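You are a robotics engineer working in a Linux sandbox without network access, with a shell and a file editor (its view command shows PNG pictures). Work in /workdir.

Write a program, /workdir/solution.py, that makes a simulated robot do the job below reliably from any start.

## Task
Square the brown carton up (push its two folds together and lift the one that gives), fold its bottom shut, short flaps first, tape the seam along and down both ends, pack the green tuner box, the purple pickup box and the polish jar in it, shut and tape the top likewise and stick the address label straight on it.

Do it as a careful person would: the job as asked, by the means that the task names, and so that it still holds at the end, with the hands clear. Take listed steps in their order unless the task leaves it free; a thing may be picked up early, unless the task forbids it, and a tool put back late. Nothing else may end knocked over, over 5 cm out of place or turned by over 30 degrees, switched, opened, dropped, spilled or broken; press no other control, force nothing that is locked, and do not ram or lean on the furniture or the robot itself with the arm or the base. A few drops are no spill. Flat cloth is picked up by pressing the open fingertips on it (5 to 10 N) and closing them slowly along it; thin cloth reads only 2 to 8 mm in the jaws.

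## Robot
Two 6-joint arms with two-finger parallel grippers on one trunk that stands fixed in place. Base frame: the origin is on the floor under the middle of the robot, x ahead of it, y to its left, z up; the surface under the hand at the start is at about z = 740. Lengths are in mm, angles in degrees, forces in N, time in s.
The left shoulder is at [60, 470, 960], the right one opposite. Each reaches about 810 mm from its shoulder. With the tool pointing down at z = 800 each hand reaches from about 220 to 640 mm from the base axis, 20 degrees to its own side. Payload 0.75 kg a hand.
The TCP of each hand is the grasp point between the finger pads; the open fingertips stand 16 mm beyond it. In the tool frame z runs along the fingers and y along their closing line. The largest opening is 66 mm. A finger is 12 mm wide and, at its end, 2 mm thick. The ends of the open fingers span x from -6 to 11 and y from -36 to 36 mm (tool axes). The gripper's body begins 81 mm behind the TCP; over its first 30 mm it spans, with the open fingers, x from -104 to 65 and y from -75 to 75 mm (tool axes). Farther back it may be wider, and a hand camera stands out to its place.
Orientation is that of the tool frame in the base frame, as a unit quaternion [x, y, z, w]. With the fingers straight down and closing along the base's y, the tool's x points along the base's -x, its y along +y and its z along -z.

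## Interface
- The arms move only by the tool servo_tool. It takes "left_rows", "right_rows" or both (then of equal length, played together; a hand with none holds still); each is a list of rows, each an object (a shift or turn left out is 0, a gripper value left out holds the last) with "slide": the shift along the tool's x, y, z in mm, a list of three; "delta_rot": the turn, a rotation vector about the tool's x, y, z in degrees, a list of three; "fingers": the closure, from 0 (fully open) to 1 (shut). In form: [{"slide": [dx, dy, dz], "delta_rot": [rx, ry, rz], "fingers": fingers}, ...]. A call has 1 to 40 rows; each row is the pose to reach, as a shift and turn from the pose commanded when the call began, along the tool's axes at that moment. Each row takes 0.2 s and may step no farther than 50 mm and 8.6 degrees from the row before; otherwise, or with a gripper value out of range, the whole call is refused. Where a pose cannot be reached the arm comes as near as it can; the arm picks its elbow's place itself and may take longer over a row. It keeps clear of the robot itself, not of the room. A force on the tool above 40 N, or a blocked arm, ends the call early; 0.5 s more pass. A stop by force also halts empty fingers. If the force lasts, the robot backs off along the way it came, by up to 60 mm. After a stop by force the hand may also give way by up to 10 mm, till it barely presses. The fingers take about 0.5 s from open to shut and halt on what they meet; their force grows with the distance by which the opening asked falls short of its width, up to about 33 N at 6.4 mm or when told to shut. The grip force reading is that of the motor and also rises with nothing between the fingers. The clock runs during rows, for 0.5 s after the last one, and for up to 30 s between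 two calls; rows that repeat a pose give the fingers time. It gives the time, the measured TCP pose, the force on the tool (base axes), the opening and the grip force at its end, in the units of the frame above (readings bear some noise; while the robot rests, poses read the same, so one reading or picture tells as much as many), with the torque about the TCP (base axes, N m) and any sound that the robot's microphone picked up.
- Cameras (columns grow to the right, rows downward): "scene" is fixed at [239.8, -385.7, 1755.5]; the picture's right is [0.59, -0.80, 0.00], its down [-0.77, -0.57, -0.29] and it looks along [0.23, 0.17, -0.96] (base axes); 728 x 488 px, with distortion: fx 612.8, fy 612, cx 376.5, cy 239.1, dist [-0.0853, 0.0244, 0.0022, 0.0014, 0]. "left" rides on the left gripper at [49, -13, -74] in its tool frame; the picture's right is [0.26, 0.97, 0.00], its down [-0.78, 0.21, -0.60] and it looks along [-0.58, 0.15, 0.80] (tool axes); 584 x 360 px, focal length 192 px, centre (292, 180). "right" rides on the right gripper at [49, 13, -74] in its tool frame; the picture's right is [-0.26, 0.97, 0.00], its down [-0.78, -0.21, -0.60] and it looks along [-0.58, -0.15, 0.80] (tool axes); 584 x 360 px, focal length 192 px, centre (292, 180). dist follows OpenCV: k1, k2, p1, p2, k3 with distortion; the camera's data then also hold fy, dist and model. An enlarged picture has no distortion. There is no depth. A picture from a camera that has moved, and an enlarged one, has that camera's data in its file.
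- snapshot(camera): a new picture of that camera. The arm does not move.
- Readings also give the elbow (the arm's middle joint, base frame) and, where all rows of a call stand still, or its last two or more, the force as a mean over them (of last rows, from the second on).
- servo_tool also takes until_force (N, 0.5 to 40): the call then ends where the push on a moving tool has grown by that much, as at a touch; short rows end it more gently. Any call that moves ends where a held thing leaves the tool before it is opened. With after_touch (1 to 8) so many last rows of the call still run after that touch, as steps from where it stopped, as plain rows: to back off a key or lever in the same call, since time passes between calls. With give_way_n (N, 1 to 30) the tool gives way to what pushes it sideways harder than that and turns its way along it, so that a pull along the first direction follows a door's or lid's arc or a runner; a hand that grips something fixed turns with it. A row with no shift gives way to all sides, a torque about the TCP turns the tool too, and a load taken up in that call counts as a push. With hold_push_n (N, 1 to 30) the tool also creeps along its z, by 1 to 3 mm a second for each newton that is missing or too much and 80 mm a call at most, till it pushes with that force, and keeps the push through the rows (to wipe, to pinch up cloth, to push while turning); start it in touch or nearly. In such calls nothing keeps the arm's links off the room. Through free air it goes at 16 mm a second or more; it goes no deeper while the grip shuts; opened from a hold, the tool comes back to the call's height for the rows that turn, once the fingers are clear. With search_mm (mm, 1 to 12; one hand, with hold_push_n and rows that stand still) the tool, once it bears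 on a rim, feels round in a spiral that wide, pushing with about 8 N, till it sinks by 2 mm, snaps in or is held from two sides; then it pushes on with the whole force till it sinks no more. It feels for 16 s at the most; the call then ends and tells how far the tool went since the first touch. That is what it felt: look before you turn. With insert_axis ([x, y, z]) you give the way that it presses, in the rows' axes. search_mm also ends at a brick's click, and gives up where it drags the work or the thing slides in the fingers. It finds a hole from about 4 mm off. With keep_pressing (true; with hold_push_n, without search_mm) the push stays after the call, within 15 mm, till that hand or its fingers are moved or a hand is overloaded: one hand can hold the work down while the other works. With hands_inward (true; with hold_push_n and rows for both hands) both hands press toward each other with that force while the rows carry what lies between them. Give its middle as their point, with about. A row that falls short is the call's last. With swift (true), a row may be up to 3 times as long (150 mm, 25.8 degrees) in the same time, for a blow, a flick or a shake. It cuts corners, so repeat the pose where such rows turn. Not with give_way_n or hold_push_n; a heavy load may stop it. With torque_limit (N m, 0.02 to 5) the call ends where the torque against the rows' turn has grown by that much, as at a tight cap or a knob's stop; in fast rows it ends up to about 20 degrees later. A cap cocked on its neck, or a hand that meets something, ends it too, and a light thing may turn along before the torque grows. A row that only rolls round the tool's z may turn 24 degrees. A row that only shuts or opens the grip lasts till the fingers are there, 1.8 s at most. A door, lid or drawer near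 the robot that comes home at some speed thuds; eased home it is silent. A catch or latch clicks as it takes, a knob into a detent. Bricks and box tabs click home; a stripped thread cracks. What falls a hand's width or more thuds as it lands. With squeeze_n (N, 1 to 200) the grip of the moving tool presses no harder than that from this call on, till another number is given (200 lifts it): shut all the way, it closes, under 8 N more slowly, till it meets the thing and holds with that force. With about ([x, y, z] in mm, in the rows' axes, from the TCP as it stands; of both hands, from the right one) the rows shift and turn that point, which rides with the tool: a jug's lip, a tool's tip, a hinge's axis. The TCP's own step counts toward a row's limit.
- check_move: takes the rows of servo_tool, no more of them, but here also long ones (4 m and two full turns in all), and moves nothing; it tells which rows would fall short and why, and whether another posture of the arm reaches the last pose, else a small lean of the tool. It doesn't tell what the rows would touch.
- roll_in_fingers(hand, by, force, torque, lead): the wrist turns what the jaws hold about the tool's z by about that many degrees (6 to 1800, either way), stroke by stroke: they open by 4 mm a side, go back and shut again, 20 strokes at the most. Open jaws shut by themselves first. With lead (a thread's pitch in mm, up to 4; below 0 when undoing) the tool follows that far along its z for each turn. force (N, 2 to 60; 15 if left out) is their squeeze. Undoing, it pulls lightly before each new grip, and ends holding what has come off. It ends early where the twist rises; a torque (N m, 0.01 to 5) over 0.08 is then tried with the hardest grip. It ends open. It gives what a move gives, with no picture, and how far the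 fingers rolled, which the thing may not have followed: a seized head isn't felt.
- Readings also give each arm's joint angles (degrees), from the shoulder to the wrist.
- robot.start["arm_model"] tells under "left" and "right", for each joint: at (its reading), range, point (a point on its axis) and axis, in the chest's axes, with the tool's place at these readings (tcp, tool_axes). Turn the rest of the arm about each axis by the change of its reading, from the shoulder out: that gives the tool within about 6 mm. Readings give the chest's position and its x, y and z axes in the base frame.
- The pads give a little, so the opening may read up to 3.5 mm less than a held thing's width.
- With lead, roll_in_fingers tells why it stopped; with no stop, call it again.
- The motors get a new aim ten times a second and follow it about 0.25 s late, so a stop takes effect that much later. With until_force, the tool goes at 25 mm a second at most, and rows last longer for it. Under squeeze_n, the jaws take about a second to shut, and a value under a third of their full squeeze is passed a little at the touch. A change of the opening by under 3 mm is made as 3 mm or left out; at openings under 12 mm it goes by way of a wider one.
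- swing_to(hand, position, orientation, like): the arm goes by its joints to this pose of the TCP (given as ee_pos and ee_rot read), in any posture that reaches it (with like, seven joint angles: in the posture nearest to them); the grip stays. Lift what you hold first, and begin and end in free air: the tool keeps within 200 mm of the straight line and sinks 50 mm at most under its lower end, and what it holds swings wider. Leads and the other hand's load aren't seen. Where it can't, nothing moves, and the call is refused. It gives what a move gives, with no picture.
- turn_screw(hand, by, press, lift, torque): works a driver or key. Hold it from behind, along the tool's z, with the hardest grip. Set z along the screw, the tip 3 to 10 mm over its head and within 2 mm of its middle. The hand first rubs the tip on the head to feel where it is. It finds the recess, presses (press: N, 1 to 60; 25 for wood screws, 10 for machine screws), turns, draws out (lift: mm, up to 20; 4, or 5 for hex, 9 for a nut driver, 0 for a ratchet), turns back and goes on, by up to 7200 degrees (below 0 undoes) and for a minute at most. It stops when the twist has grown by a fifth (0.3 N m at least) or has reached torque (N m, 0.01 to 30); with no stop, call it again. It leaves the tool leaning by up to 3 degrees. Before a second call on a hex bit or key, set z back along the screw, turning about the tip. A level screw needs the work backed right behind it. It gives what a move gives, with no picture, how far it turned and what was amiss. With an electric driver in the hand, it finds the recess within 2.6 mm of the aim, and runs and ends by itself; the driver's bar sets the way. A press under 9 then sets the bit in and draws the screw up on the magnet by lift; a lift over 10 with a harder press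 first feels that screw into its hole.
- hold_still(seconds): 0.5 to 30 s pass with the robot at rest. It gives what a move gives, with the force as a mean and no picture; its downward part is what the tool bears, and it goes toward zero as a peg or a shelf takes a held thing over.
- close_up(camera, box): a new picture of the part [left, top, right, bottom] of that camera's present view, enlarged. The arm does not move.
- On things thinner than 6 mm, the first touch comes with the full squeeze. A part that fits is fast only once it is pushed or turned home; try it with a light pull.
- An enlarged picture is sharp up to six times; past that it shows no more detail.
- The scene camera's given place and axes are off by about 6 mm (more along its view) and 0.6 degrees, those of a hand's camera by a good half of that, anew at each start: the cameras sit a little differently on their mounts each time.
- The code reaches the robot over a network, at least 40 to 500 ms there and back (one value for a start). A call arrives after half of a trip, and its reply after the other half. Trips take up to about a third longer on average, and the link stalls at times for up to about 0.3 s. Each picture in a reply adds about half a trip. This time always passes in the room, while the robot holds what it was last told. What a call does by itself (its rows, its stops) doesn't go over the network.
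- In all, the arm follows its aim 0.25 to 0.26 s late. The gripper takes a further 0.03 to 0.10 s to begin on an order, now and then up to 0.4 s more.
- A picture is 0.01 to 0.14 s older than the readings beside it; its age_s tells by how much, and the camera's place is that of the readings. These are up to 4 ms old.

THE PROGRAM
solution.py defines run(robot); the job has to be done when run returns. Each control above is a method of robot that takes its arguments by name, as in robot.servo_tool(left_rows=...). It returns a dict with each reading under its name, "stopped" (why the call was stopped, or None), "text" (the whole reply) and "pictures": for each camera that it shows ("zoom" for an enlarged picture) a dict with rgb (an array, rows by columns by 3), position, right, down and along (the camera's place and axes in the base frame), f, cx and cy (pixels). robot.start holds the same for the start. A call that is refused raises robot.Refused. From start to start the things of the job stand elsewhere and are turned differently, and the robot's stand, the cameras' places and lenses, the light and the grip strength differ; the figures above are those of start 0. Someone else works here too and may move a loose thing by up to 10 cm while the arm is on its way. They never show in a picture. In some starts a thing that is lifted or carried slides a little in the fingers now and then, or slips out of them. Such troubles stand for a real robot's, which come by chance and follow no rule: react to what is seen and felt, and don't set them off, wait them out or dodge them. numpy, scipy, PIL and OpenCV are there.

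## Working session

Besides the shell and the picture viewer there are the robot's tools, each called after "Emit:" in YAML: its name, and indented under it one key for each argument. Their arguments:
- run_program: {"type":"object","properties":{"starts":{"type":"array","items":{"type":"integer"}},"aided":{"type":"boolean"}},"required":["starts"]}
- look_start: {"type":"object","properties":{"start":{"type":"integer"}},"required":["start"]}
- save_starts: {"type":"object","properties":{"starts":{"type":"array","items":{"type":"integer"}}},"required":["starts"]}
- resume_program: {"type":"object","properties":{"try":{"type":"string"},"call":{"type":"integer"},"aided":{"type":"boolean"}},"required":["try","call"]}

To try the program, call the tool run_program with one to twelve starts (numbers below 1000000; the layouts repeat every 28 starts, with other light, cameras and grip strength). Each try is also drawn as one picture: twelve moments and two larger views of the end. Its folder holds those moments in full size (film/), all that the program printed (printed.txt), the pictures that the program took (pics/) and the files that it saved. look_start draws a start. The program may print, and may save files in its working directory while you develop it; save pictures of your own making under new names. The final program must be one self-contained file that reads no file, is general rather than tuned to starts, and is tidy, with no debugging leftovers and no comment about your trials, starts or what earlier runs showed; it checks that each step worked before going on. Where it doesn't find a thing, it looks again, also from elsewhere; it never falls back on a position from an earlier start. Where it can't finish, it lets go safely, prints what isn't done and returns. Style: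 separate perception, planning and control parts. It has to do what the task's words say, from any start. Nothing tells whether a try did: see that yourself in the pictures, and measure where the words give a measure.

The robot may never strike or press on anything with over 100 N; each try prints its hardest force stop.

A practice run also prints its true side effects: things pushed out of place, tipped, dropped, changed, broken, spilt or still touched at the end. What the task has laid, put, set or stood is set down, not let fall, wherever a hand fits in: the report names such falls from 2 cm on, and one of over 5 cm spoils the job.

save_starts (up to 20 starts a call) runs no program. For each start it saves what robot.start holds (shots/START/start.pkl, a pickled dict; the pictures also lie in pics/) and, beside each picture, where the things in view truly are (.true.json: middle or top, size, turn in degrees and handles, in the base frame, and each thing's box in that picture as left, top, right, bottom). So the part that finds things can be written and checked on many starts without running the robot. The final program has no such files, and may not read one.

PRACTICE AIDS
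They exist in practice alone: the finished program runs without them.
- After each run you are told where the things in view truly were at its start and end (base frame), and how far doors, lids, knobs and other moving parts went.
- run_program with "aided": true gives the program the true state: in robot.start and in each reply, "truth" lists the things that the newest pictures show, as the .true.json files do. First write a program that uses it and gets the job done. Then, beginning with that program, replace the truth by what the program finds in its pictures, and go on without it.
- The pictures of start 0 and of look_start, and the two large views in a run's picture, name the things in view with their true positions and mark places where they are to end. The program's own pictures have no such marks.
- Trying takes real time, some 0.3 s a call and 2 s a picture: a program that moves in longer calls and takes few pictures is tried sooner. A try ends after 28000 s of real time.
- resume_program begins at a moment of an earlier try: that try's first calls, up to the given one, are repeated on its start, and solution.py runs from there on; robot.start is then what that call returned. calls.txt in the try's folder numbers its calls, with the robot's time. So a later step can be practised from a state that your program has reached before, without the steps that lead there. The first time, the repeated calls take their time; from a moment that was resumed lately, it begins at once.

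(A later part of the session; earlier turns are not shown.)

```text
truly, at the start (base frame, mm): brown carton middle [427.0, -159.0, 742.0], turned -72.0 degrees; green tuner box middle [531.0, 81.0, 757.0], turned -4.0 degrees; brown carton inside top [385.0, -173.0, 828.0], turned -72.0 degrees; purple pickup box middle [401.0, 140.0, 759.0], turned 166.0 degrees; polish jar middle [440.0, 247.0, 761.0], turned 124.0 degrees; address label middle [507.0, 205.0, 815.0], turned -96.0 degrees; brown carton back wall middle [481.0, -320.0, 752.0], turned to 178.0 degrees (shut 90.0, open 0.0); brown carton back bottom flap middle [392.0, -350.0, 752.0], turned to 0.0 degrees (shut 90.0, open 0.0); label feeder middle [567.0, 199.0, 777.0], turned -96.0 degrees; brown carton right bottom flap middle [407.0, -382.0, 745.0], turned to -0.0 degrees (shut 90.0, open 0.0); brown carton back top flap middle [570.0, -291.0, 752.0], turned to 0.0 degrees (shut 90.0, open 0.0); brown carton front bottom flap middle [338.0, -189.0, 742.0], turned to 0.0 degrees (shut 90.0, open 0.0); brown carton left wall middle [416.0, -126.0, 749.0], turned to 2.0 degrees (shut 90.0, open 0.0); brown carton left bottom flap middle [331.0, -154.0, 749.0], turned to 0.0 degrees (shut 90.0, open 0.0); brown carton front top flap middle [517.0, -130.0, 742.0], turned to 0.0 degrees (shut 90.0, open 0.0); brown carton left top flap middle [502.0, -98.0, 749.0], turned to 0.0 degrees (shut 90.0, open 0.0)
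truly, at the end (base frame, mm): brown carton middle [506.0, -154.0, 792.0], turned -56.0 degrees; address label middle [473.0, -178.0, 845.0], turned -146.0 degrees; brown carton left top flap middle [392.0, -139.0, 839.0], turned to 89.9 degrees (shut 90.0, open 0.0); brown carton right top flap middle [479.0, -270.0, 839.0], turned to 89.9 degrees (shut 90.0, open 0.0); brown carton left wall middle [367.0, -104.0, 792.0], turned to 88.7 degrees (shut 90.0, open 0.0); brown carton back top flap middle [400.0, -231.0, 843.0], turned to 90.0 degrees (shut 90.0, open 0.0); brown carton front top flap middle [471.0, -178.0, 843.0], turned to 90.2 degrees (shut 90.0, open 0.0); brown carton right wall middle [504.0, -305.0, 792.0], turned to 88.7 degrees (shut 90.0, open 0.0); red tape gun middle [549.0, -488.0, 769.0], turned 11.0 degrees; brown carton back wall middle [365.0, -255.0, 792.0], turned to 91.3 degrees (shut 90.0, open 0.0); label feeder middle [567.0, 199.0, 777.0], turned -96.0 degrees; brown carton back bottom flap middle [400.0, -231.0, 742.0], turned to 90.0 degrees (shut 90.0, open 0.0); brown carton front bottom flap middle [471.0, -178.0, 742.0], turned to 90.0 degrees (shut 90.0, open 0.0)
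truly, parts that move: brown carton back wall turns from 90 (shut) to 0 (open) degrees: 178 at the start, 45 to 178 on the way, 91.3 at the end; brown carton back bottom flap turns from 90 (shut) to 0 (open) degrees: 0 at the start, -1.7 to 90.3 on the way, 90 at the end; brown carton right bottom flap turns from 90 (shut) to 0 (open) degrees: -0 at the start, -1.8 to 105.8 on the way, 89.7 at the end; brown carton back top flap turns from 90 (shut) to 0 (open) degrees: 0 at the start, -0.9 to 90.3 on the way, 90 at the end; brown carton front bottom flap turns from 90 (shut) to 0 (open) degrees: 0 at the start, -1.5 to 90.3 on the way, 90 at the end; brown carton left wall turns from 90 (shut) to 0 (open) degrees: 2 at the start, 2 to 135 on the way, 88.7 at the end; brown carton left bottom flap turns from 90 (shut) to 0 (open) degrees: 0 at the start, 0 to 117.4 on the way, 89.7 at the end; brown carton front top flap turns from 90 (shut) to 0 (open) degrees: 0 at the start, -1.5 to 90.3 on the way, 90.2 at the end

start 235: the program ran to its end; ended at 749 s after 409 calls; force stops 5, the hardest at 49 N; side effects: parts carton front bottom is still touched; pc pickup is still touched; pc tuners is still touched; pc polish is still touched; parts carton right bottom is still touched; picture: runs/105_start235/film.png
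truly, at the start (base frame, mm): brown carton middle [445.0, -15.0, 742.0], turned -90.0 degrees; green tuner box middle [423.0, 272.0, 757.0], turned 80.0 degrees; brown carton inside top [400.0, -15.0, 828.0], turned -90.0 degrees; purple pickup box middle [306.0, 156.0, 759.0], turned -14.0 degrees; polish jar middle [314.0, 400.0, 761.0], turned 41.0 degrees; address label middle [516.0, 225.0, 815.0], turned -90.0 degrees; label feeder middle [576.0, 225.0, 777.0], turned -90.0 degrees; brown carton left bottom flap middle [355.0, 20.0, 749.0], turned to 0.0 degrees (shut 90.0, open 0.0); brown carton front bottom flap middle [351.0, -15.0, 742.0], turned to 0.0 degrees (shut 90.0, open 0.0); brown carton back bottom flap middle [351.0, -185.0, 752.0], turned to 0.0 degrees (shut 90.0, open 0.0); brown carton left wall middle [445.0, 20.0, 749.0], turned to 2.0 degrees (shut 90.0, open 0.0); brown carton back wall middle [445.0, -185.0, 752.0], turned to 178.0 degrees (shut 90.0, open 0.0); brown carton left top flap middle [535.0, 20.0, 749.0], turned to 0.0 degrees (shut 90.0, open 0.0); brown carton front top flap middle [539.0, -15.0, 742.0], turned to 0.0 degrees (shut 90.0, open 0.0); brown carton back top flap middle [539.0, -185.0, 752.0], turned to 0.0 degrees (shut 90.0, open 0.0)
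truly, at the end (base frame, mm): brown carton middle [533.0, -192.0, 902.0], turned -63.0 degrees; green tuner box middle [12.0, -86.0, 850.0], turned -179.0 degrees; brown carton inside top [552.0, -177.0, 996.0], turned -63.0 degrees; purple pickup box middle [8.0, -4.0, 852.0], turned 1.0 degrees; polish jar middle [8.0, 78.0, 854.0], turned 34.0 degrees; address label middle [516.0, 225.0, 815.0], turned -90.0 degrees; brown carton front bottom flap middle [468.0, -223.0, 961.0], turned to -4.5 degrees (shut 90.0, open 0.0); brown carton right bottom flap middle [578.0, -278.0, 1026.0], turned to 42.1 degrees (shut 90.0, open 0.0); brown carton right wall middle [643.0, -279.0, 973.0], turned to 83.5 degrees (shut 90.0, open 0.0); brown carton left bottom flap middle [470.0, -94.0, 1020.0], turned to 3.1 degrees (shut 90.0, open 0.0); brown carton back bottom flap middle [578.0, -180.0, 1096.0], turned to -3.1 degrees (shut 90.0, open 0.0); brown carton back wall middle [640.0, -151.0, 1032.0], turned to 96.5 degrees (shut 90.0, open 0.0); brown carton front top flap middle [595.0, -164.0, 837.0], turned to -5.9 degrees (shut 90.0, open 0.0); brown carton left wall middle [531.0, -63.0, 961.0], turned to 83.5 degrees (shut 90.0, open 0.0); brown carton right top flap middle [704.0, -251.0, 913.0], turned to 0.4 degrees (shut 90.0, open 0.0); red tape gun middle [471.0, -447.0, 769.0], turned 6.0 degrees
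truly, parts that move: brown carton left bottom flap turns from 90 (shut) to 0 (open) degrees: 0 at the start, 0 to 15.5 on the way, 3.1 at the end; brown carton front bottom flap turns from 90 (shut) to 0 (open) degrees: 0 at the start, -8.7 to 3.3 on the way, -4.5 at the end; brown carton back bottom flap turns from 90 (shut) to 0 (open) degrees: 0 at the start, -5.6 to 0.2 on the way, -3.1 at the end; brown carton left wall turns from 90 (shut) to 0 (open) degrees: 2 at the start, 2 to 135 on the way, 83.5 at the end; brown carton back wall turns from 90 (shut) to 0 (open) degrees: 178 at the start, 45 to 178 on the way, 96.5 at the end; brown carton left top flap turns from 90 (shut) to 0 (open) degrees: 0 at the start, 0 to 6.6 on the way, 1.1 at the end; brown carton front top flap turns from 90 (shut) to 0 (open) degrees: 0 at the start, -10.9 to 0.8 on the way, -5.9 at the end; brown carton back top flap turns from 90 (shut) to 0 (open) degrees: 0 at the start, -0.1 to 12.3 on the way, 4.8 at the end
FAILED close_flaps Trouble('the carton is not to be seen')

start 237: the program ran to its end; ended at 604 s after 315 calls; force stops 0; side effects: pc pickup is still touched; pc tuners is still touched; pc polish is still touched; picture: runs/105_start237/film.png
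truly, at the start (base frame, mm): brown carton middle [494.0, -43.0, 742.0], turned -85.0 degrees; green tuner box middle [425.0, 165.0, 757.0], turned 52.0 degrees; brown carton inside top [450.0, -47.0, 828.0], turned -85.0 degrees; purple pickup box middle [307.0, 127.0, 759.0], turned 66.0 degrees; polish jar middle [347.0, 282.0, 761.0], turned -156.0 degrees; address label middle [538.0, 212.0, 815.0], turned -116.0 degrees; brown carton left bottom flap middle [402.0, -16.0, 749.0], turned to 0.0 degrees (shut 90.0, open 0.0); brown carton front bottom flap middle [401.0, -52.0, 742.0], turned to 0.0 degrees (shut 90.0, open 0.0); label feeder middle [592.0, 186.0, 777.0], turned -116.0 degrees; brown carton back bottom flap middle [416.0, -221.0, 752.0], turned to 0.0 degrees (shut 90.0, open 0.0); brown carton left wall middle [491.0, -8.0, 749.0], turned to 2.0 degrees (shut 90.0, open 0.0); brown carton back wall middle [510.0, -212.0, 752.0], turned to 178.0 degrees (shut 90.0, open 0.0); brown carton left top flap middle [581.0, 0.0, 749.0], turned to 0.0 degrees (shut 90.0, open 0.0); brown carton front top flap middle [588.0, -34.0, 742.0], turned to 0.0 degrees (shut 90.0, open 0.0)
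truly, at the end (base frame, mm): brown carton middle [320.0, -246.0, 876.0], turned -53.0 degrees; green tuner box middle [4.0, -82.0, 850.0], turned -1.0 degrees; brown carton inside top [389.0, -193.0, 921.0], turned -53.0 degrees; purple pickup box middle [4.0, 0.0, 852.0], turned -1.0 degrees; polish jar middle [9.0, 82.0, 854.0], turned -155.0 degrees; address label middle [538.0, 212.0, 815.0], turned -116.0 degrees; brown carton back bottom flap middle [422.0, -164.0, 927.0], turned to 90.3 degrees (shut 90.0, open 0.0); brown carton left bottom flap middle [341.0, -129.0, 923.0], turned to 90.0 degrees (shut 90.0, open 0.0); brown carton back wall middle [456.0, -138.0, 876.0], turned to 89.1 degrees (shut 90.0, open 0.0); brown carton front bottom flap middle [354.0, -220.0, 927.0], turned to 90.2 degrees (shut 90.0, open 0.0); brown carton left wall middle [314.0, -95.0, 876.0], turned to 90.9 degrees (shut 90.0, open 0.0); brown carton right bottom flap middle [435.0, -255.0, 923.0], turned to 90.0 degrees (shut 90.0, open 0.0); brown carton back top flap middle [455.0, -139.0, 783.0], turned to 2.1 degrees (shut 90.0, open 0.0); brown carton right wall middle [462.0, -289.0, 876.0], turned to 90.9 degrees (shut 90.0, open 0.0); brown carton left top flap middle [314.0, -95.0, 787.0], turned to -0.0 degrees (shut 90.0, open 0.0); brown carton front top flap middle [319.0, -246.0, 783.0], turned to -0.5 degrees (shut 90.0, open 0.0)
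truly, parts that move: brown carton left bottom flap turns from 90 (shut) to 0 (open) degrees: 0 at the start, 0 to 113.7 on the way, 90 at the end; brown carton front bottom flap turns from 90 (shut) to 0 (open) degrees: 0 at the start, -1.5 to 90.3 on the way, 90.2 at the end; brown carton back bottom flap turns from 90 (shut) to 0 (open) degrees: 0 at the start, -1.3 to 90.3 on the way, 90.3 at the end; brown carton left wall turns from 90 (shut) to 0 (open) degrees: 2 at the start, 2 to 135 on the way, 90.9 at the end; brown carton back wall turns from 90 (shut) to 0 (open) degrees: 178 at the start, 45 to 178 on the way, 89.1 at the end; brown carton left top flap turns from 90 (shut) to 0 (open) degrees: 0 at the start, 0 to 0 on the way, -0 at the end; brown carton front top flap turns from 90 (shut) to 0 (open) degrees: 0 at the start, -1.2 to 11.9 on the way, -0.5 at the end; brown carton right bottom flap turns from 90 (shut) to 0 (open) degrees: -0 at the start, -2.1 to 108.4 on the way, 90 at the end
FAILED tape Trouble('the tape gun is not to be seen')

start 238: the program ran to its end; ended at 1129 s after 684 calls; force stops 0; side effects: none; picture: runs/105_start238/film.png
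truly, at the start (base frame, mm): brown carton middle [474.0, -68.0, 742.0], turned -85.0 degrees; green tuner box middle [414.0, 294.0, 757.0], turned 61.0 degrees; brown carton inside top [429.0, -71.0, 828.0], turned -85.0 degrees; purple pickup box middle [332.0, 134.0, 759.0], turned 86.0 degrees; polish jar middle [414.0, 153.0, 761.0], turned 23.0 degrees; address label middle [524.0, 219.0, 815.0], turned -74.0 degrees; brown carton left bottom flap middle [381.0, -40.0, 749.0], turned to 0.0 degrees (shut 90.0, open 0.0); brown carton front bottom flap middle [380.0, -75.0, 742.0], turned to 0.0 degrees (shut 90.0, open 0.0); brown carton back bottom flap middle [394.0, -244.0, 752.0], turned to 0.0 degrees (shut 90.0, open 0.0); brown carton left wall middle [471.0, -33.0, 749.0], turned to 2.0 degrees (shut 90.0, open 0.0); brown carton right bottom flap middle [400.0, -279.0, 745.0], turned to -0.0 degrees (shut 90.0, open 0.0); brown carton back wall middle [487.0, -237.0, 752.0], turned to 178.0 degrees (shut 90.0, open 0.0); label feeder middle [582.0, 236.0, 777.0], turned -74.0 degrees; brown carton right wall middle [490.0, -272.0, 745.0], turned to 2.0 degrees (shut 90.0, open 0.0); brown carton left top flap middle [560.0, -25.0, 749.0], turned to 0.0 degrees (shut 90.0, open 0.0); brown carton front top flap middle [567.0, -60.0, 742.0], turned to 0.0 degrees (shut 90.0, open 0.0)
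truly, at the end (base frame, mm): brown carton middle [514.0, -158.0, 792.0], turned -53.0 degrees; address label middle [468.0, -173.0, 845.0], turned -146.0 degrees; brown carton left top flap middle [397.0, -148.0, 839.0], turned to 90.0 degrees (shut 90.0, open 0.0); brown carton left wall middle [371.0, -113.0, 792.0], turned to 90.5 degrees (shut 90.0, open 0.0); brown carton right top flap middle [493.0, -272.0, 839.0], turned to 90.0 degrees (shut 90.0, open 0.0); brown carton front top flap middle [480.0, -184.0, 843.0], turned to 90.2 degrees (shut 90.0, open 0.0); red tape gun middle [509.0, -427.0, 769.0], turned 21.0 degrees; brown carton back top flap middle [409.0, -236.0, 843.0], turned to 90.0 degrees (shut 90.0, open 0.0); brown carton right wall middle [518.0, -307.0, 792.0], turned to 90.5 degrees (shut 90.0, open 0.0); brown carton back wall middle [375.0, -262.0, 792.0], turned to 89.5 degrees (shut 90.0, open 0.0); label feeder middle [582.0, 236.0, 777.0], turned -74.0 degrees; brown carton back bottom flap middle [409.0, -236.0, 742.0], turned to 90.0 degrees (shut 90.0, open 0.0)
truly, parts that move: brown carton left bottom flap turns from 90 (shut) to 0 (open) degrees: 0 at the start, 0 to 112.3 on the way, 89.7 at the end; brown carton front bottom flap turns from 90 (shut) to 0 (open) degrees: 0 at the start, -0.3 to 90.3 on the way, 90 at the end; brown carton back bottom flap turns from 90 (shut) to 0 (open) degrees: 0 at the start, -1.7 to 90.3 on the way, 90 at the end; brown carton left wall turns from 90 (shut) to 0 (open) degrees: 2 at the start, 2 to 135 on the way, 90.5 at the end; brown carton right bottom flap turns from 90 (shut) to 0 (open) degrees: -0 at the start, -3.2 to 107.4 on the way, 89.7 at the end; brown carton back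 wall turns from 90 (shut) to 0 (open) degrees: 178 at the start, 45 to 178 on the way, 89.5 at the end; brown carton right wall turns from 90 (shut) to 0 (open) degrees: 2 at the start, 2 to 135 on the way, 90.5 at the end; brown carton left top flap turns from 90 (shut) to 0 (open) degrees: 0 at the start, 0 to 102.4 on the way, 90 at the end

start 239: the program ran to its end; ended at 1157 s after 656 calls; force stops 0; side effects: none; picture: runs/105_start239/film.png
truly, at the start (base frame, mm): brown carton middle [414.0, -246.0, 742.0], turned -96.0 degrees; green tuner box middle [419.0, 111.0, 757.0], turned 177.0 degrees; brown carton inside top [370.0, -242.0, 828.0], turned -96.0 degrees; purple pickup box middle [357.0, 2.0, 759.0], turned -67.0 degrees; polish jar middle [462.0, 228.0, 761.0], turned -57.0 degrees; address label middle [528.0, 30.0, 815.0], turned -75.0 degrees; brown carton left bottom flap middle [328.0, -203.0, 749.0], turned to 0.0 degrees (shut 90.0, open 0.0); brown carton left wall middle [418.0, -211.0, 749.0], turned to 2.0 degrees (shut 90.0, open 0.0); brown carton front bottom flap middle [321.0, -237.0, 742.0], turned to 0.0 degrees (shut 90.0, open 0.0); brown carton left top flap middle [507.0, -220.0, 749.0], turned to 0.0 degrees (shut 90.0, open 0.0); brown carton front top flap middle [508.0, -255.0, 742.0], turned to 0.0 degrees (shut 90.0, open 0.0); brown carton back bottom flap middle [304.0, -406.0, 752.0], turned to 0.0 degrees (shut 90.0, open 0.0); brown carton back wall middle [398.0, -415.0, 752.0], turned to 178.0 degrees (shut 90.0, open 0.0); brown carton right bottom flap middle [305.0, -442.0, 745.0], turned to -0.0 degrees (shut 90.0, open 0.0); brown carton back top flap middle [491.0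, -424.0, 752.0], turned to 0.0 degrees (shut 90.0, open 0.0); label feeder middle [586.0, 45.0, 777.0], turned -75.0 degrees
truly, at the end (base frame, mm): brown carton middle [505.0, -167.0, 792.0], turned -56.0 degrees; address label middle [528.0, 30.0, 815.0], turned -75.0 degrees; brown carton left top flap middle [389.0, -151.0, 839.0], turned to 90.0 degrees (shut 90.0, open 0.0); brown carton front top flap middle [469.0, -191.0, 843.0], turned to 90.3 degrees (shut 90.0, open 0.0); brown carton left wall middle [364.0, -115.0, 792.0], turned to 89.8 degrees (shut 90.0, open 0.0); brown carton back top flap middle [397.0, -241.0, 843.0], turned to 90.2 degrees (shut 90.0, open 0.0); brown carton right top flap middle [478.0, -281.0, 839.0], turned to 90.0 degrees (shut 90.0, open 0.0); brown carton front bottom flap middle [469.0, -191.0, 742.0], turned to 90.0 degrees (shut 90.0, open 0.0); brown carton back wall middle [362.0, -265.0, 792.0], turned to 90.2 degrees (shut 90.0, open 0.0); brown carton back bottom flap middle [397.0, -241.0, 742.0], turned to 90.0 degrees (shut 90.0, open 0.0); brown carton right bottom flap middle [478.0, -281.0, 745.0], turned to 89.7 degrees (shut 90.0, open 0.0); brown carton right wall middle [502.0, -316.0, 792.0], turned to 89.8 degrees (shut 90.0, open 0.0); label feeder middle [586.0, 45.0, 777.0], turned -75.0 degrees; leaflet middle [720.0, -347.0, 873.0], turned -99.0 degrees
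truly, parts that move: brown carton left bottom flap turns from 90 (shut) to 0 (open) degrees: 0 at the start, -0.8 to 112 on the way, 89.7 at the end; brown carton left wall turns from 90 (shut) to 0 (open) degrees: 2 at the start, 2 to 135 on the way, 89.8 at the end; brown carton front bottom flap turns from 90 (shut) to 0 (open) degrees: 0 at the start, -0.9 to 90.3 on the way, 90 at the end; brown carton left top flap turns from 90 (shut) to 0 (open) degrees: 0 at the start, -0.4 to 100.7 on the way, 90 at the end; brown carton front top flap turns from 90 (shut) to 0 (open) degrees: 0 at the start, -2.4 to 90.3 on the way, 90.3 at the end; brown carton back bottom flap turns from 90 (shut) to 0 (open) degrees: 0 at the start, -1.5 to 90.3 on the way, 90 at the end; brown carton back wall turns from 90 (shut) to 0 (open) degrees: 178 at the start, 45 to 178 on the way, 90.2 at the end; brown carton right bottom flap turns from 90 (shut) to 0 (open) degrees: -0 at the start, -1.5 to 108.2 on the way, 89.7 at the end
FAILED tape Trouble('the tape gun is not to be seen')

start 240: the program ran to its end; ended at 1134 s after 624 calls; force stops 0; side effects: none; picture: runs/105_start240/film.png
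truly, at the start (base frame, mm): brown carton middle [358.0, -65.0, 742.0], turned -89.0 degrees; green tuner box middle [417.0, 122.0, 757.0], turned 1.0 degrees; brown carton inside top [313.0, -65.0, 828.0], turned -89.0 degrees; purple pickup box middle [308.0, 157.0, 759.0], turned -82.0 degrees; polish jar middle [442.0, 275.0, 761.0], turned -12.0 degrees; address label middle [557.0, 112.0, 815.0], turned -81.0 degrees; brown carton left bottom flap middle [267.0, -31.0, 749.0], turned to 0.0 degrees (shut 90.0, open 0.0); brown carton front bottom flap middle [264.0, -66.0, 742.0], turned to 0.0 degrees (shut 90.0, open 0.0); brown carton left wall middle [357.0, -30.0, 749.0], turned to 2.0 degrees (shut 90.0, open 0.0); brown carton back bottom flap middle [266.0, -236.0, 752.0], turned to 0.0 degrees (shut 90.0, open 0.0); brown carton back wall middle [359.0, -235.0, 752.0], turned to 178.0 degrees (shut 90.0, open 0.0); label feeder middle [616.0, 122.0, 777.0], turned -81.0 degrees; brown carton left top flap middle [447.0, -29.0, 749.0], turned to 0.0 degrees (shut 90.0, open 0.0); brown carton front top flap middle [451.0, -64.0, 742.0], turned to 0.0 degrees (shut 90.0, open 0.0); brown carton back top flap middle [453.0, -234.0, 752.0], turned to 0.0 degrees (shut 90.0, open 0.0)
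truly, at the end (base frame, mm): brown carton middle [512.0, -153.0, 792.0], turned -56.0 degrees; address label middle [465.0, -166.0, 845.0], turned -149.0 degrees; brown carton left top flap middle [395.0, -136.0, 839.0], turned to 90.0 degrees (shut 90.0, open 0.0); red tape gun middle [462.0, -541.0, 769.0], turned -2.0 degrees; brown carton left wall middle [371.0, -100.0, 792.0], turned to 90.7 degrees (shut 90.0, open 0.0); brown carton right top flap middle [484.0, -265.0, 839.0], turned to 90.0 degrees (shut 90.0, open 0.0); brown carton back top flap middle [403.0, -224.0, 843.0], turned to 90.0 degrees (shut 90.0, open 0.0); brown carton front top flap middle [476.0, -177.0, 843.0], turned to 90.3 degrees (shut 90.0, open 0.0); brown carton right wall middle [508.0, -302.0, 792.0], turned to 90.7 degrees (shut 90.0, open 0.0); brown carton back wall middle [367.0, -249.0, 792.0], turned to 89.3 degrees (shut 90.0, open 0.0); label feeder middle [616.0, 122.0, 777.0], turned -81.0 degrees
truly, parts that move: brown carton left bottom flap turns from 90 (shut) to 0 (open) degrees: 0 at the start, -0.9 to 109.9 on the way, 89.7 at the end; brown carton front bottom flap turns from 90 (shut) to 0 (open) degrees: 0 at the start, -1.6 to 90.3 on the way, 90 at the end; brown carton left wall turns from 90 (shut) to 0 (open) degrees: 2 at the start, 2 to 135 on the way, 90.7 at the end; brown carton back bottom flap turns from 90 (shut) to 0 (open) degrees: 0 at the start, -1.4 to 90.3 on the way, 90 at the end; brown carton back wall turns from 90 (shut) to 0 (open) degrees: 178 at the start, 45 to 178 on the way, 89.3 at the end; brown carton left top flap turns from 90 (shut) to 0 (open) degrees: 0 at the start, -10.3 to 102 on the way, 90 at the end; brown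 carton front top flap turns from 90 (shut) to 0 (open) degrees: 0 at the start, -0.5 to 90.3 on the way, 90.3 at the end; brown carton back top flap turns from 90 (shut) to 0 (open) degrees: 0 at the start, -1.2 to 90.3 on the way, 90 at the end
```

```bash
cd /workdir; for s in 227 232 237 239; do echo == $s; grep -n "err tape" runs/105_start$s/log.txt | cut -c1-120; tail -n 14 runs/105_start$s/log.txt | cut -c1-210; done
```

```text
== 227
1:  err tape  ? label 9,-5,-1 leafl ? green 10,-3,0 purpl 8,-1,-1 polis 8,-3,0 carton 4,-4,-1,0 | [ 1.2  0.1 -0.7 -1.3 -
  gun #563 U-36 142,0,-52 phi 36 lag -2,-2,-9 w 24
  gun #564 U-36 144,-3,-56 phi 36 lag -5,-2,-12 w 24
  gun #565 U-36 147,-2,-63 phi 39 lag -7,-3,-11 w 24
plan reach the tape gun 5 0.1
   !569 stopped in row 40 (right hand): the held thing left the tool; the commanded pose is now the measured one < travel carry return_gun lay_tape
    569 heard: thud
   locate #574 tape gun False -78,96,-69
   locate #575 tape gun False -78,96,-69
   locate #577 tape gun False -78,96,-69
   locate #578 tape gun False -78,96,-69
  LOST tape gun 577,-611,1006
FAILED tape #580 Trouble('no way to reach the tape gun') best:1097 < best:2757 < plan_gun:1452 < pick_gun:2281 < return_gun:2315
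     ~ end C 516,-165,792 y-48.0 t90; wall 87; Blrfb -,89,90,90; Tlrfb 90,90,90,89
[end] #581 t=1044 | L 439,-116,914 lag 3,2,-10 F -1,1,0 w 0 | R 489,-527,1040 lag 1,0,2 F 15,0,5 w 66
== 232
1:  err tape  9,10,1 label 1,8,0 leafl ? green 0,8,0 purpl 3,7,3 polis -2,10,0 carton 5,7,1,0 | [-0.9 -0.1 -0.3 -0.   2.
plan reach the tape gun 5 0.1
   !287 stopped in row 15 (right hand): the held thing left the tool; the commanded pose is now the measured one < travel carry return_gun lay_tape
    287 heard: thud
   locate #291 tape gun False -97,30,-34
   locate #292 tape gun False -97,30,-34
   locate #294 tape gun False -97,30,-34
   locate #295 tape gun False -97,30,-34
   locate #297 tape gun False -97,30,-34
   locate #298 tape gun False -97,30,-34
   locate #300 tape gun False -97,30,-34
   locate #301 tape gun False -97,30,-34
FAILED tape #301 Trouble('the tape gun is not to be seen') look_for:1751 < find_fallen:1754 < carry:1732 < g:2748 < return_gun:2308
     ~ end C 293,-231,876 y-64.0 t90; wall 91; Blrfb 90,90,90,90; Tlrfb -,0,0,2
[end] #302 t=536 | L 409,-111,993 lag -1,2,-6 F -1,1,-1 w 0 | R 221,-137,1127 lag 0,-1,3 F 4,9,4 w 66
== 237
1:  err tape  8,8,1 label 0,8,1 leafl ? green 0,7,0 purpl 0,6,0 polis -3,6,0 carton 3,7,1,0 | [-0.5 -0.3  0.4 -0.2  0.3 
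plan reach the tape gun 5 0.2
   !299 stopped in row 19 (right hand): the held thing left the tool; the commanded pose is now the measured one < travel carry return_gun lay_tape
    299 heard: thud
   locate #304 tape gun False 40,56,22
   locate #305 tape gun False 40,56,22
   locate #307 tape gun False 40,56,22
   locate #308 tape gun False 40,56,22
   locate #310 tape gun False 40,56,22
   locate #311 tape gun False 40,56,22
   locate #313 tape gun False 40,56,22
   locate #314 tape gun False 40,56,22
FAILED tape #314 Trouble('the tape gun is not to be seen') look_for:1751 < find_fallen:1754 < carry:1732 < g:2748 < return_gun:2308
     ~ end C 320,-246,876 y-53.0 t90; wall 90; Blrfb 90,90,90,90; Tlrfb 0,-,0,2
[end] #315 t=602 | L 408,-109,998 lag 1,1,-12 F -2,2,0 w 0 q 47,49,37,43,66,-63 | R 201,-169,1127 lag 0,-2,3 F 0,2,-7 w 66
== 239
1:  err tape  2,5,1 label -3,5,0 leafl -94,22,90 green -2,6,1 purpl -3,2,1 polis -3,6,0 carton -1,3,1,0 | [-0.6  0.1  0.
plan reach the tape gun 0 0.0
   !641 stopped in row 5 (right hand): the held thing left the tool; the commanded pose is now the measured one < travel carry return_gun lay_tape
    641 heard: thud
   locate #645 tape gun False 68,53,-34
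   locate #646 tape gun False 68,53,-34
   locate #648 tape gun False 68,53,-34
   locate #649 tape gun False 68,53,-34
   locate #651 tape gun False 68,53,-34
   locate #652 tape gun False 68,53,-34
   locate #654 tape gun False 68,53,-34
   locate #655 tape gun False 68,53,-34
FAILED tape #655 Trouble('the tape gun is not to be seen') look_for:1751 < find_fallen:1754 < carry:1732 < g:2748 < return_gun:2308
     ~ end C 505,-167,792 y-56.0 t90; wall 89; Blrfb -,89,90,90; Tlrfb 90,90,90,90
[end] #656 t=1156 | L 441,-116,911 lag 3,1,-7 F 1,0,0 w 0 | R 233,-178,1128 lag 0,-1,2 F 0,1,-6 w 66
```

```bash
cd /workdir; sed -n '/stand_up done/,$p' runs/105_start235/log.txt | cut -c1-260 | head -50; sed -n 44,104p dev/find.py; sed -n 322,365p dev/plan.py
```

```text
     ~ stand_up done #313 t=605 cpu 2: C 306,-238,876 y-68.0 t90; wall 86; Blrfb 0,0,1,-1
plan find room to work (400 -200 30) 1.0
plan fold the back flap (90 45 180) 0.5
plan hold the short fla (-83 40 0 42 180) 0.1
plan fold the front fla (-97 -38 0 0) 0.4
plan press the back fla (-88 -68 180 -10) 0.9
plan fold the right fla (10 -15 0) 0.5
   see #318 0.96 388,-212,22,87,1,2,-1,-1 err -2,-1,0,1
   see #325 0.86 398,-196,31,85,1,2,0,-2 err 0,-4,0,0
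[pull_square] #328 t=637 | L 433,-87,1002 lag 1,1,-5 F 10,-13,-1 w 2 | R 478,-296,987 lag 0,1,1 F -12,-1,-4 w 2
     ~  C 324,-243,878 y-59.0 t90; wall 89; Blrfb 0,-1,1,0; Tlrfb 1,0,-,0
[fold_right] #332 t=647 | R 435,-222,1041 lag 0,1,2 F 1,-1,-6 w 56
     ~  C 313,-224,876 y-60.0 t90; wall 84; Blrfb 0,26,1,-1; Tlrfb 1,0,-,0
plan hold the carton (-30 -45 180) 0.0
   see #337 0.90 393,-189,30,85,-1,1,50,-1 err 0,-3,0,1
   follow #345 0.86 392,-189,30,84,-1,1,50,-1 err -1,-3,0,0
   press l 9,-1,5 8
   ease 9,-1,5 8
[fold_left] #352 t=680 | L 417,-84,921 lag 9,-1,5 F -11,14,11 w 40
     ~  C 383,-311,878 y-62.0 t90; wall 117; Blrfb 3,20,-8,-1; Tlrfb 1,2,-,0
   ease 6,-4,19 3
   follow #360 0.49 392,-189,30,84,100,1,50,-1 err -48,50,-7,-9
   !362 stopped in row 5 (right hand): the force on the tool passed its limit at 49 N (the readings are from after the stop); the commanded pose is now the measured one < press_down pin_right
   press r 0,0,0 -0
   follow #366 0.31 392,-189,30,84,100,1,100,-1 err -52,67,-6,1
[pin_right] #366 t=693 | R 403,-280,965 lag 0,0,0 F 0,0,2 w 0
     ~  C 366,-299,876 y-54.0 t89; wall 82; Blrfb 3,19,-1,-1; Tlrfb 1,-,0,0
   ease 3,-2,15 3
[bend_back] #370 t=702 | L 421,-86,943 lag 1,-1,-9 F 1,1,3 w 0
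   !372 stopped in row 8 (right hand): the force on the tool passed its limit at 40 N (the readings are from after the stop); the commanded pose is now the measured one < take_over hand_over
   follow #376 0.00 392,-189,30,84,92,0,92,50 err -106,47,0,-6
   !377 stopped in row 7 (right hand): the force on the tool passed its limit at 40 N (the readings are from after the stop); the commanded pose is now the measured one < take_over hand_over
   follow #384 0.14 392,-189,30,84,92,0,92,50 err -133,30,-3,-1
   follow #391 0.00 392,-189,30,84,92,0,92,50 err -146,10,5,-2
[take_over] #393 t=728 | R 473,-253,980 lag 2,0,-14 F 7,0,0 w 2
[hand_over] #394 t=733 | L 350,-30,1034 lag 2,-3,-13 F 0,2,-7 w 27 | R 470,-257,974 lag 2,2,-11 F 3,0,0 w 2
     ~  C 533,-192,902 y-62.0 t41; wall 83; Blrfb 3,42,-4,-3; Tlrfb -,0,-5,-
   see #408 0.15 0.00 0.00 0.15 0.00 0.00 0.18 0.00 0.00 392,-189,30,84,92,0,92,50 err -224,-28,3,0
FAILED close_flaps #408 Trouble('the carton is not to be seen') see_carton:1900 < see:2738 < take_flap:2058 < fold_long:2240 < g:2748
     ~ end C 533,-192,902 y-63.0 t41; wall 83; Blrfb 3,42,-4,-3; Tlrfb -,0,-5,-
[end] #409 t=747 | L 312,-3,1168 lag 1,0,1 F -9,16,-15 w 46 | R 470,-257,973 lag 2,2,-10 F 1,0,-1 w 2
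def things_of_the_job():
    flat = carton_solids(lying_frame(0, 0, 0, 2.0), 2.0, (0,) * 4, (0,) * 4)
    things = [Thing('flat carton', {'brown': [s - TABLE * Z for s in flat]}, [('brown', 8, (274, 412), (0, -85))],
                    range(-40, 41, 5), [((274, 414, 14), pose(-85 * Y))]),
              Thing('tape gun', {'red': [HANDLE + 29 * Z], 'brown': [ROLL + 29 * Z]},
                    [('red', 35, (129, 26), (-125, -24)), ('brown', 35, (96, 96), (0, 0))], range(-70, 71, 7),
                    [((108, 108, 58), pose()), ((140, 26, 48), pose((-124, -23, 0))), ((70, 60, 58), pose((85, -46, 0)))]),
              Thing('label feeder', {'white': [cuboid(LABEL, (-60, 0, FEEDER[2]))]},
                    [('white', FEEDER[2], LABEL[:2], (-60, 0)), ('dark', 50, (110, 120), (10, 0))], range(-60, 61, 8),
                    [(FEEDER, pose()), ((46, 76, 77), pose(-60 * X))]),
              Thing('leaflet', {'white': [apply(EASEL, cuboid((1, 420, 297), (0, 0, 148)))]}, [('white', 0, (30, 400), (15, 0))], range(-21, 22, 3),
                    [((160, 430, 305), EASEL @ pose(75 * X))])]
    return {t.name: t for t in things + [Item(name) for name in ITEMS]}


def search(views, thing, middle, reach, cell=4.0):
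    """Where, within reach of the middle, the views best show the thing's patches; and how well, up to 1."""
    half = int(np.ceil(max(np.hypot(*(np.abs(m) + np.divide(s, 2))) for _, _, s, m in thing.patches) / cell)) + 5
    xs, ys = (c + cell * np.arange(-half - int(r / cell), half + int(r / cell) + 1) for c, r in zip(middle, np.broadcast_to(reach, 2)))
    grid = np.dstack(np.meshgrid(xs, ys, indexing='ij'))
    maps = []
    for colour, height, _, _ in thing.patches:
        points = np.dstack([grid, np.full(grid.shape[:2], thing.z + height)])
        total, weight = np.zeros((2, *grid.shape[:2]), np.float32)
        for view in views:
            px = view.project(points)
            seen = sample(view.hidden, px, 1) == 0
            total += seen * (2 * sample(view.score(colour), px) - 1)
            weight += seen
        maps.append(total / (weight + 0.05))
    local, found = cell * np.dstack(np.meshgrid(*[np.arange(-half, half + 1)] * 2, indexing='ij')), []
    for turn in thing.turns:
        match = 0
        for evidence, (_, _, size, centre) in zip(maps, thing.patches):
            out = (np.abs(local @ rz(turn)[:2, :2] - centre) - np.divide(size, 2)).max(2)
            inside, ring = out < 0, (out > 2) & (out < 18)
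            match = match + cv2.matchTemplate(evidence, (inside / inside.sum() - ring / ring.sum()).astype(np.float32), cv2.TM_CCORR)
        i, j = np.unravel_index(np.argmax(match), match.shape)
        found.append((float(match[i, j]) / 2 / len(maps), xs[i + half], ys[j + half], turn))
    quality, *values = max(found)
    return np.array(values, float), quality


def locate(views, thing, middle, reach):
    """Finds a thing near the middle and notes its place; tells whether it did."""
    values, quality = search(views, thing, middle, reach)
    if quality < 0.22:
        return False
    model = Model(thing.parts, values, (20, 20, 20 if len(thing.turns) > 1 else 0.01), views)
    fit([model], (12, 8, 5, 4, 3, 3))
    if model.agreement < 0.4 or model.seen < 15:
        return False
    thing.values = model.values
    return True


def locate_leaflet(views, leaflet, middle, reach):
    """The leaflet's foot shows its distance and its turn; where it stands along that line is told by its outline."""
    foot, _ = search(views, leaflet, middle, reach)
    models = [Model(leaflet.parts, foot + along * direction(foot[2] + 90), (30, 40, 10), views) for along in (-160, -80, 0, 80, 160)]
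    for model in models:

    return best([(x, lean, pin[-1], swivel) for x in (-88, -97) for lean in (-45, -52, -60, -68) for swivel in (-25, -18, -10)],
                cost, 'press the back flap down', 8)


GUN_WIDTH = 22.0
GUN_GRASP = pose((-80, -22.5, -3), ry(-38) @ np.diag([1.0, -1, -1]))

# The roller's way by the seam, in rows of x, z, the handle's lean, and the push along x and z.
GUN_SHOWN = [(-185, -20, -30), (-195, 20, -12), (-175, 30, -40)]
TAPE_START = [(-165, -46, -43, 0, 0), (-150, -46, -43, 0, 0)]
TAPE_UP = [(-135.5, -46, -43, 7, 0), (-135.5, -22, -43, 8, 2), (-135.5, 2, -42, 8, 3)]
TAPE_AGAIN = [(-148, 2, -43, 0, 0), (-148, -46, -43, 0, 0)]
TAPE_OVER = [(-134, 14, -38, 6, 4), (-129, 24, -30, 5, 4), (-118, 22, -22, 5, 1), (-110, 17, -16, 5, -4), (-98, 15, -12, 4, -8)]
TAPE_MIDDLE = [(-40, 17, -12, 3, -10), (20, 17, -12, 3, -10), (19, 17, -12, 0, -10)]
TAPE_ALONG = [(45, 17, -4, 3, -10), (75, 16, 18, 3, -10), (100, 14, 42, 2, -9), (112, 13, 50, 1, -9)]
TAPE_DOWN = [(139.5, -7, 57, 0, -2), (135.5, -13, 60, -8, -3), (135.5, -30, 60, -8, -3), (135.5, -46, 56, -8, -3)]
TAPE_CUT = [(136, -47, 44, -5, -3), (138, -52, 37, -4, -3), (138, -60, 37, -4, -3), (138, -67, 37, -4, -3), (139, -74, 39, -4, -3)]
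TAPE_OFF = [(168, -15, 40), (168, 30, 40), (145, 75, 40)]


def plan_gun(F, grasp):
    """The hand's pose on the lying gun, swivelled a little where the wrist needs that."""
    T = F @ pose(29 * Z) @ grasp
    options = {turn: pose(T[:3, 3], rz(turn) @ T[:3, :3]) for turn in (0, -5, 5, -10, 10, -14, 14)}

    def cost(turn):
        T = options[turn]
        return strain('right', line(shifted(T, 120 * Z), T, 10)) + (turn / 16) ** 2

    return options[best(options, cost, 'reach the tape gun', 12)]


def gun_pose(U, x, z, lean, grasp=GUN_GRASP):
    """The tool pose that has the gun's roller at a point by the seam, its handle leaning toward the left end."""
    down = -(ry(lean) @ Z)
    R = np.column_stack([down, np.cross(Y, down), Y])
    return U @ pose(vec(x, 0, z) - R @ ROLLER, R) @ grasp


def gun_path(U, rows, grasp=GUN_GRASP):
    return [gun_pose(U, *row[:3], grasp) for row in rows]
```

```bash
cd /workdir && sed -n 25,130p dev/job.py
```

```text
        return self.things['carton']

    def blocks(self, *without):
        return self.fixed + [b for name, t in self.things.items() if t.values is not None and name not in without for b in t.blocks]

    def travel(self, hand, T, fingers=None, then=(), without=()):
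        """Takes a hand round the obstacles to a pose from which it can go on through the poses in then."""
        rig, other = self.rig, HANDS[hand == 'left']
        path = [T] + route(T, then, 60, 15)
        flip = int(min(ease(hand, path, 1), 12) > min(ease(hand, path, 0), 12) + 2)
        qs = postures(hand, T) or postures(hand, shifted(T, 60 * direction(bearing(hand, T[:3, 3]) + 180))) or [rig.arm[hand].want] * 2
        q, arm = nearest(hand, T, qs[flip]), rig.arm[hand]
        blocks = self.blocks(*without) + arm_blocks(other, rig.arm[other].q)
        for attempt in range(3):
            way = way_round(hand, arm.want, q, blocks, self.held[hand], attempt)
            stop = rig.drive({hand: way}, None if fingers is None else {hand: fingers}, push={hand: np.zeros(3)})['stopped']
            if not stop and not (arm.in_step and np.linalg.norm(arm.lag) < 14):
                rig.swing(hand, q)
            if np.abs(arm.q - q).max() < 12:
                return
            arm.stay()
            if stop and 'left the tool' in stop:
                self.lost = arm.at[:3, 3]
            else:
                rig.move(hand, shifted(arm.goal, 40 * Z))
        raise Trouble('the %s arm does not get through' % hand)

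    def holds(self, hand, width):
        return max(width - 6, 0.8) < self.rig.arm[hand].width < width + 4

    def carry(self, hand, thing, width, T, then):
        """Takes a held thing to a pose and tells whether it got there; else finds where it has fallen."""
        self.lost = self.rig.at(hand)[:3, 3]
        self.travel(hand, T, then=then, without=[thing.name])
        if self.holds(hand, width):
            return True
        self.release(hand, 0)
        thing.z = SHELF if PLATFORM.distance(vec(*self.lost[:2], SHELF)) < 1 else TABLE
        self.find_fallen(hand, thing, self.lost[:2])
        return False

    def look_at(self, hand, point, distance=330.0, turn=0.0):
        """A picture of a point, from as steeply above as the arm can."""
        blocks = self.blocks()
        options = [(looking(hand, point, bearing(hand, point) + turn + t, down, d), abs(down - 62) / 60 + abs(t) / 90 + (d - distance) / 400)
                   for t in (0, -20, 20) for down in (75, 62, 50, 40) for d in distance + vec(0, 70, 150, 250)]
        T, _ = best(options, lambda o: o[1] + strain(hand, o[:1]) + shortfall(clearance(o[:1], blocks), 40, 30), 'look')
        self.travel(hand, T)
        return self.sight.view(hand)

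    def look_for(self, hand, thing, middle, reach):
        """Looks for a thing from several sides."""
        views = []
        for turn, distance in ((0, 380), (35, 420), (-35, 420), (0, 520)):
            views += [self.look_at(hand, (*middle, thing.z), distance, turn)]
            if locate(views[-1:], thing, middle, reach) or locate(views + [self.sight.view('scene')], thing, middle, reach):
                return
        raise Trouble('the %s is not to be seen' % thing.name)

    def find_fallen(self, hand, thing, middle):
        self.look_for(hand, thing, middle, 160)
        if thing.name in BOXES:
            locate_fallen([self.look_at(hand, (*thing.values[:2], thing.z), 330, turn) for turn in (-35, 35)], thing)
            outward = bearing(hand, thing.values)
            thing.values[2] = outward + wrapped(thing.values[2] - outward, 180)

    def see(self, hand, thing):
        """Finds a thing anew; tells whether that could be done from where the hand is."""
        if locate([self.sight.view(hand)], thing, thing.values[:2], 30):
            return True
        self.look_for(hand, thing, thing.values[:2], 160)
        return False

    def survey(self):
        """Finds the things, and with them how far the arms' readings are off."""
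        views, carton = [], self.things['flat carton']
        for i in range(len(OVERVIEWS['left'])):
            for hand in HANDS:
                point, *way = OVERVIEWS[hand][i]
                self.travel(hand, looking(hand, (*point, TABLE), *way), fingers=float(i not in (0, 5)))
            views += [self.sight.view(camera) for camera in HANDS + ('scene',) * (i in (0, 5))]
        self.sight.find_mounts(views[:2] + views[-3:-1])
        carton.values, _ = search(views, carton, *REGIONS[carton.name])
        if self.sight.calibrate([carton], views, (40, 30, 24, 16, 10, 6, 4)) < 0.6:
            raise Trouble('the flat carton is not to be seen')
        regions = {name: REGIONS.get(name, ((410, 130), (220, 260))) for name in ('tape gun', 'label feeder', *ITEMS)}
        found = [self.things[name] for name, region in regions.items() if locate(views, self.things[name], *region)]
        self.sight.calibrate([carton] + found, views, (6, 4, 3, 3))
        for name, region in regions.items():
            if self.things[name].values is None:
                self.look_for('right' if name == 'tape gun' else 'left', self.things[name], *region)
        locate_leaflet(views, self.things['leaflet'], *REGIONS['leaflet'])
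        self.fixed = []
        self.things['carton'], carton.values = lying(carton.frame, 2.0), None

    def pick(self, hand, thing, options):
        """Takes up a thing that is to be packed, by one of the options, which begin with a grasp and its cost; gives that option."""
        rig = self.rig
        for _ in range(2 * TRIES):
            blocks, before, turn = self.blocks(thing.name), thing.frame, thing.values[2]
            option = best([o for o in options if (before @ o[0])[2, 2] < -0.65], lambda o: pick_cost(hand, before @ o[0], blocks) + o[1],
                          'reach the ' + thing.name, 8)
            grasp = option[0]
            self.travel(hand, above(before @ grasp), 0, [before @ grasp])
            if not self.see(hand, thing):
                continue
```

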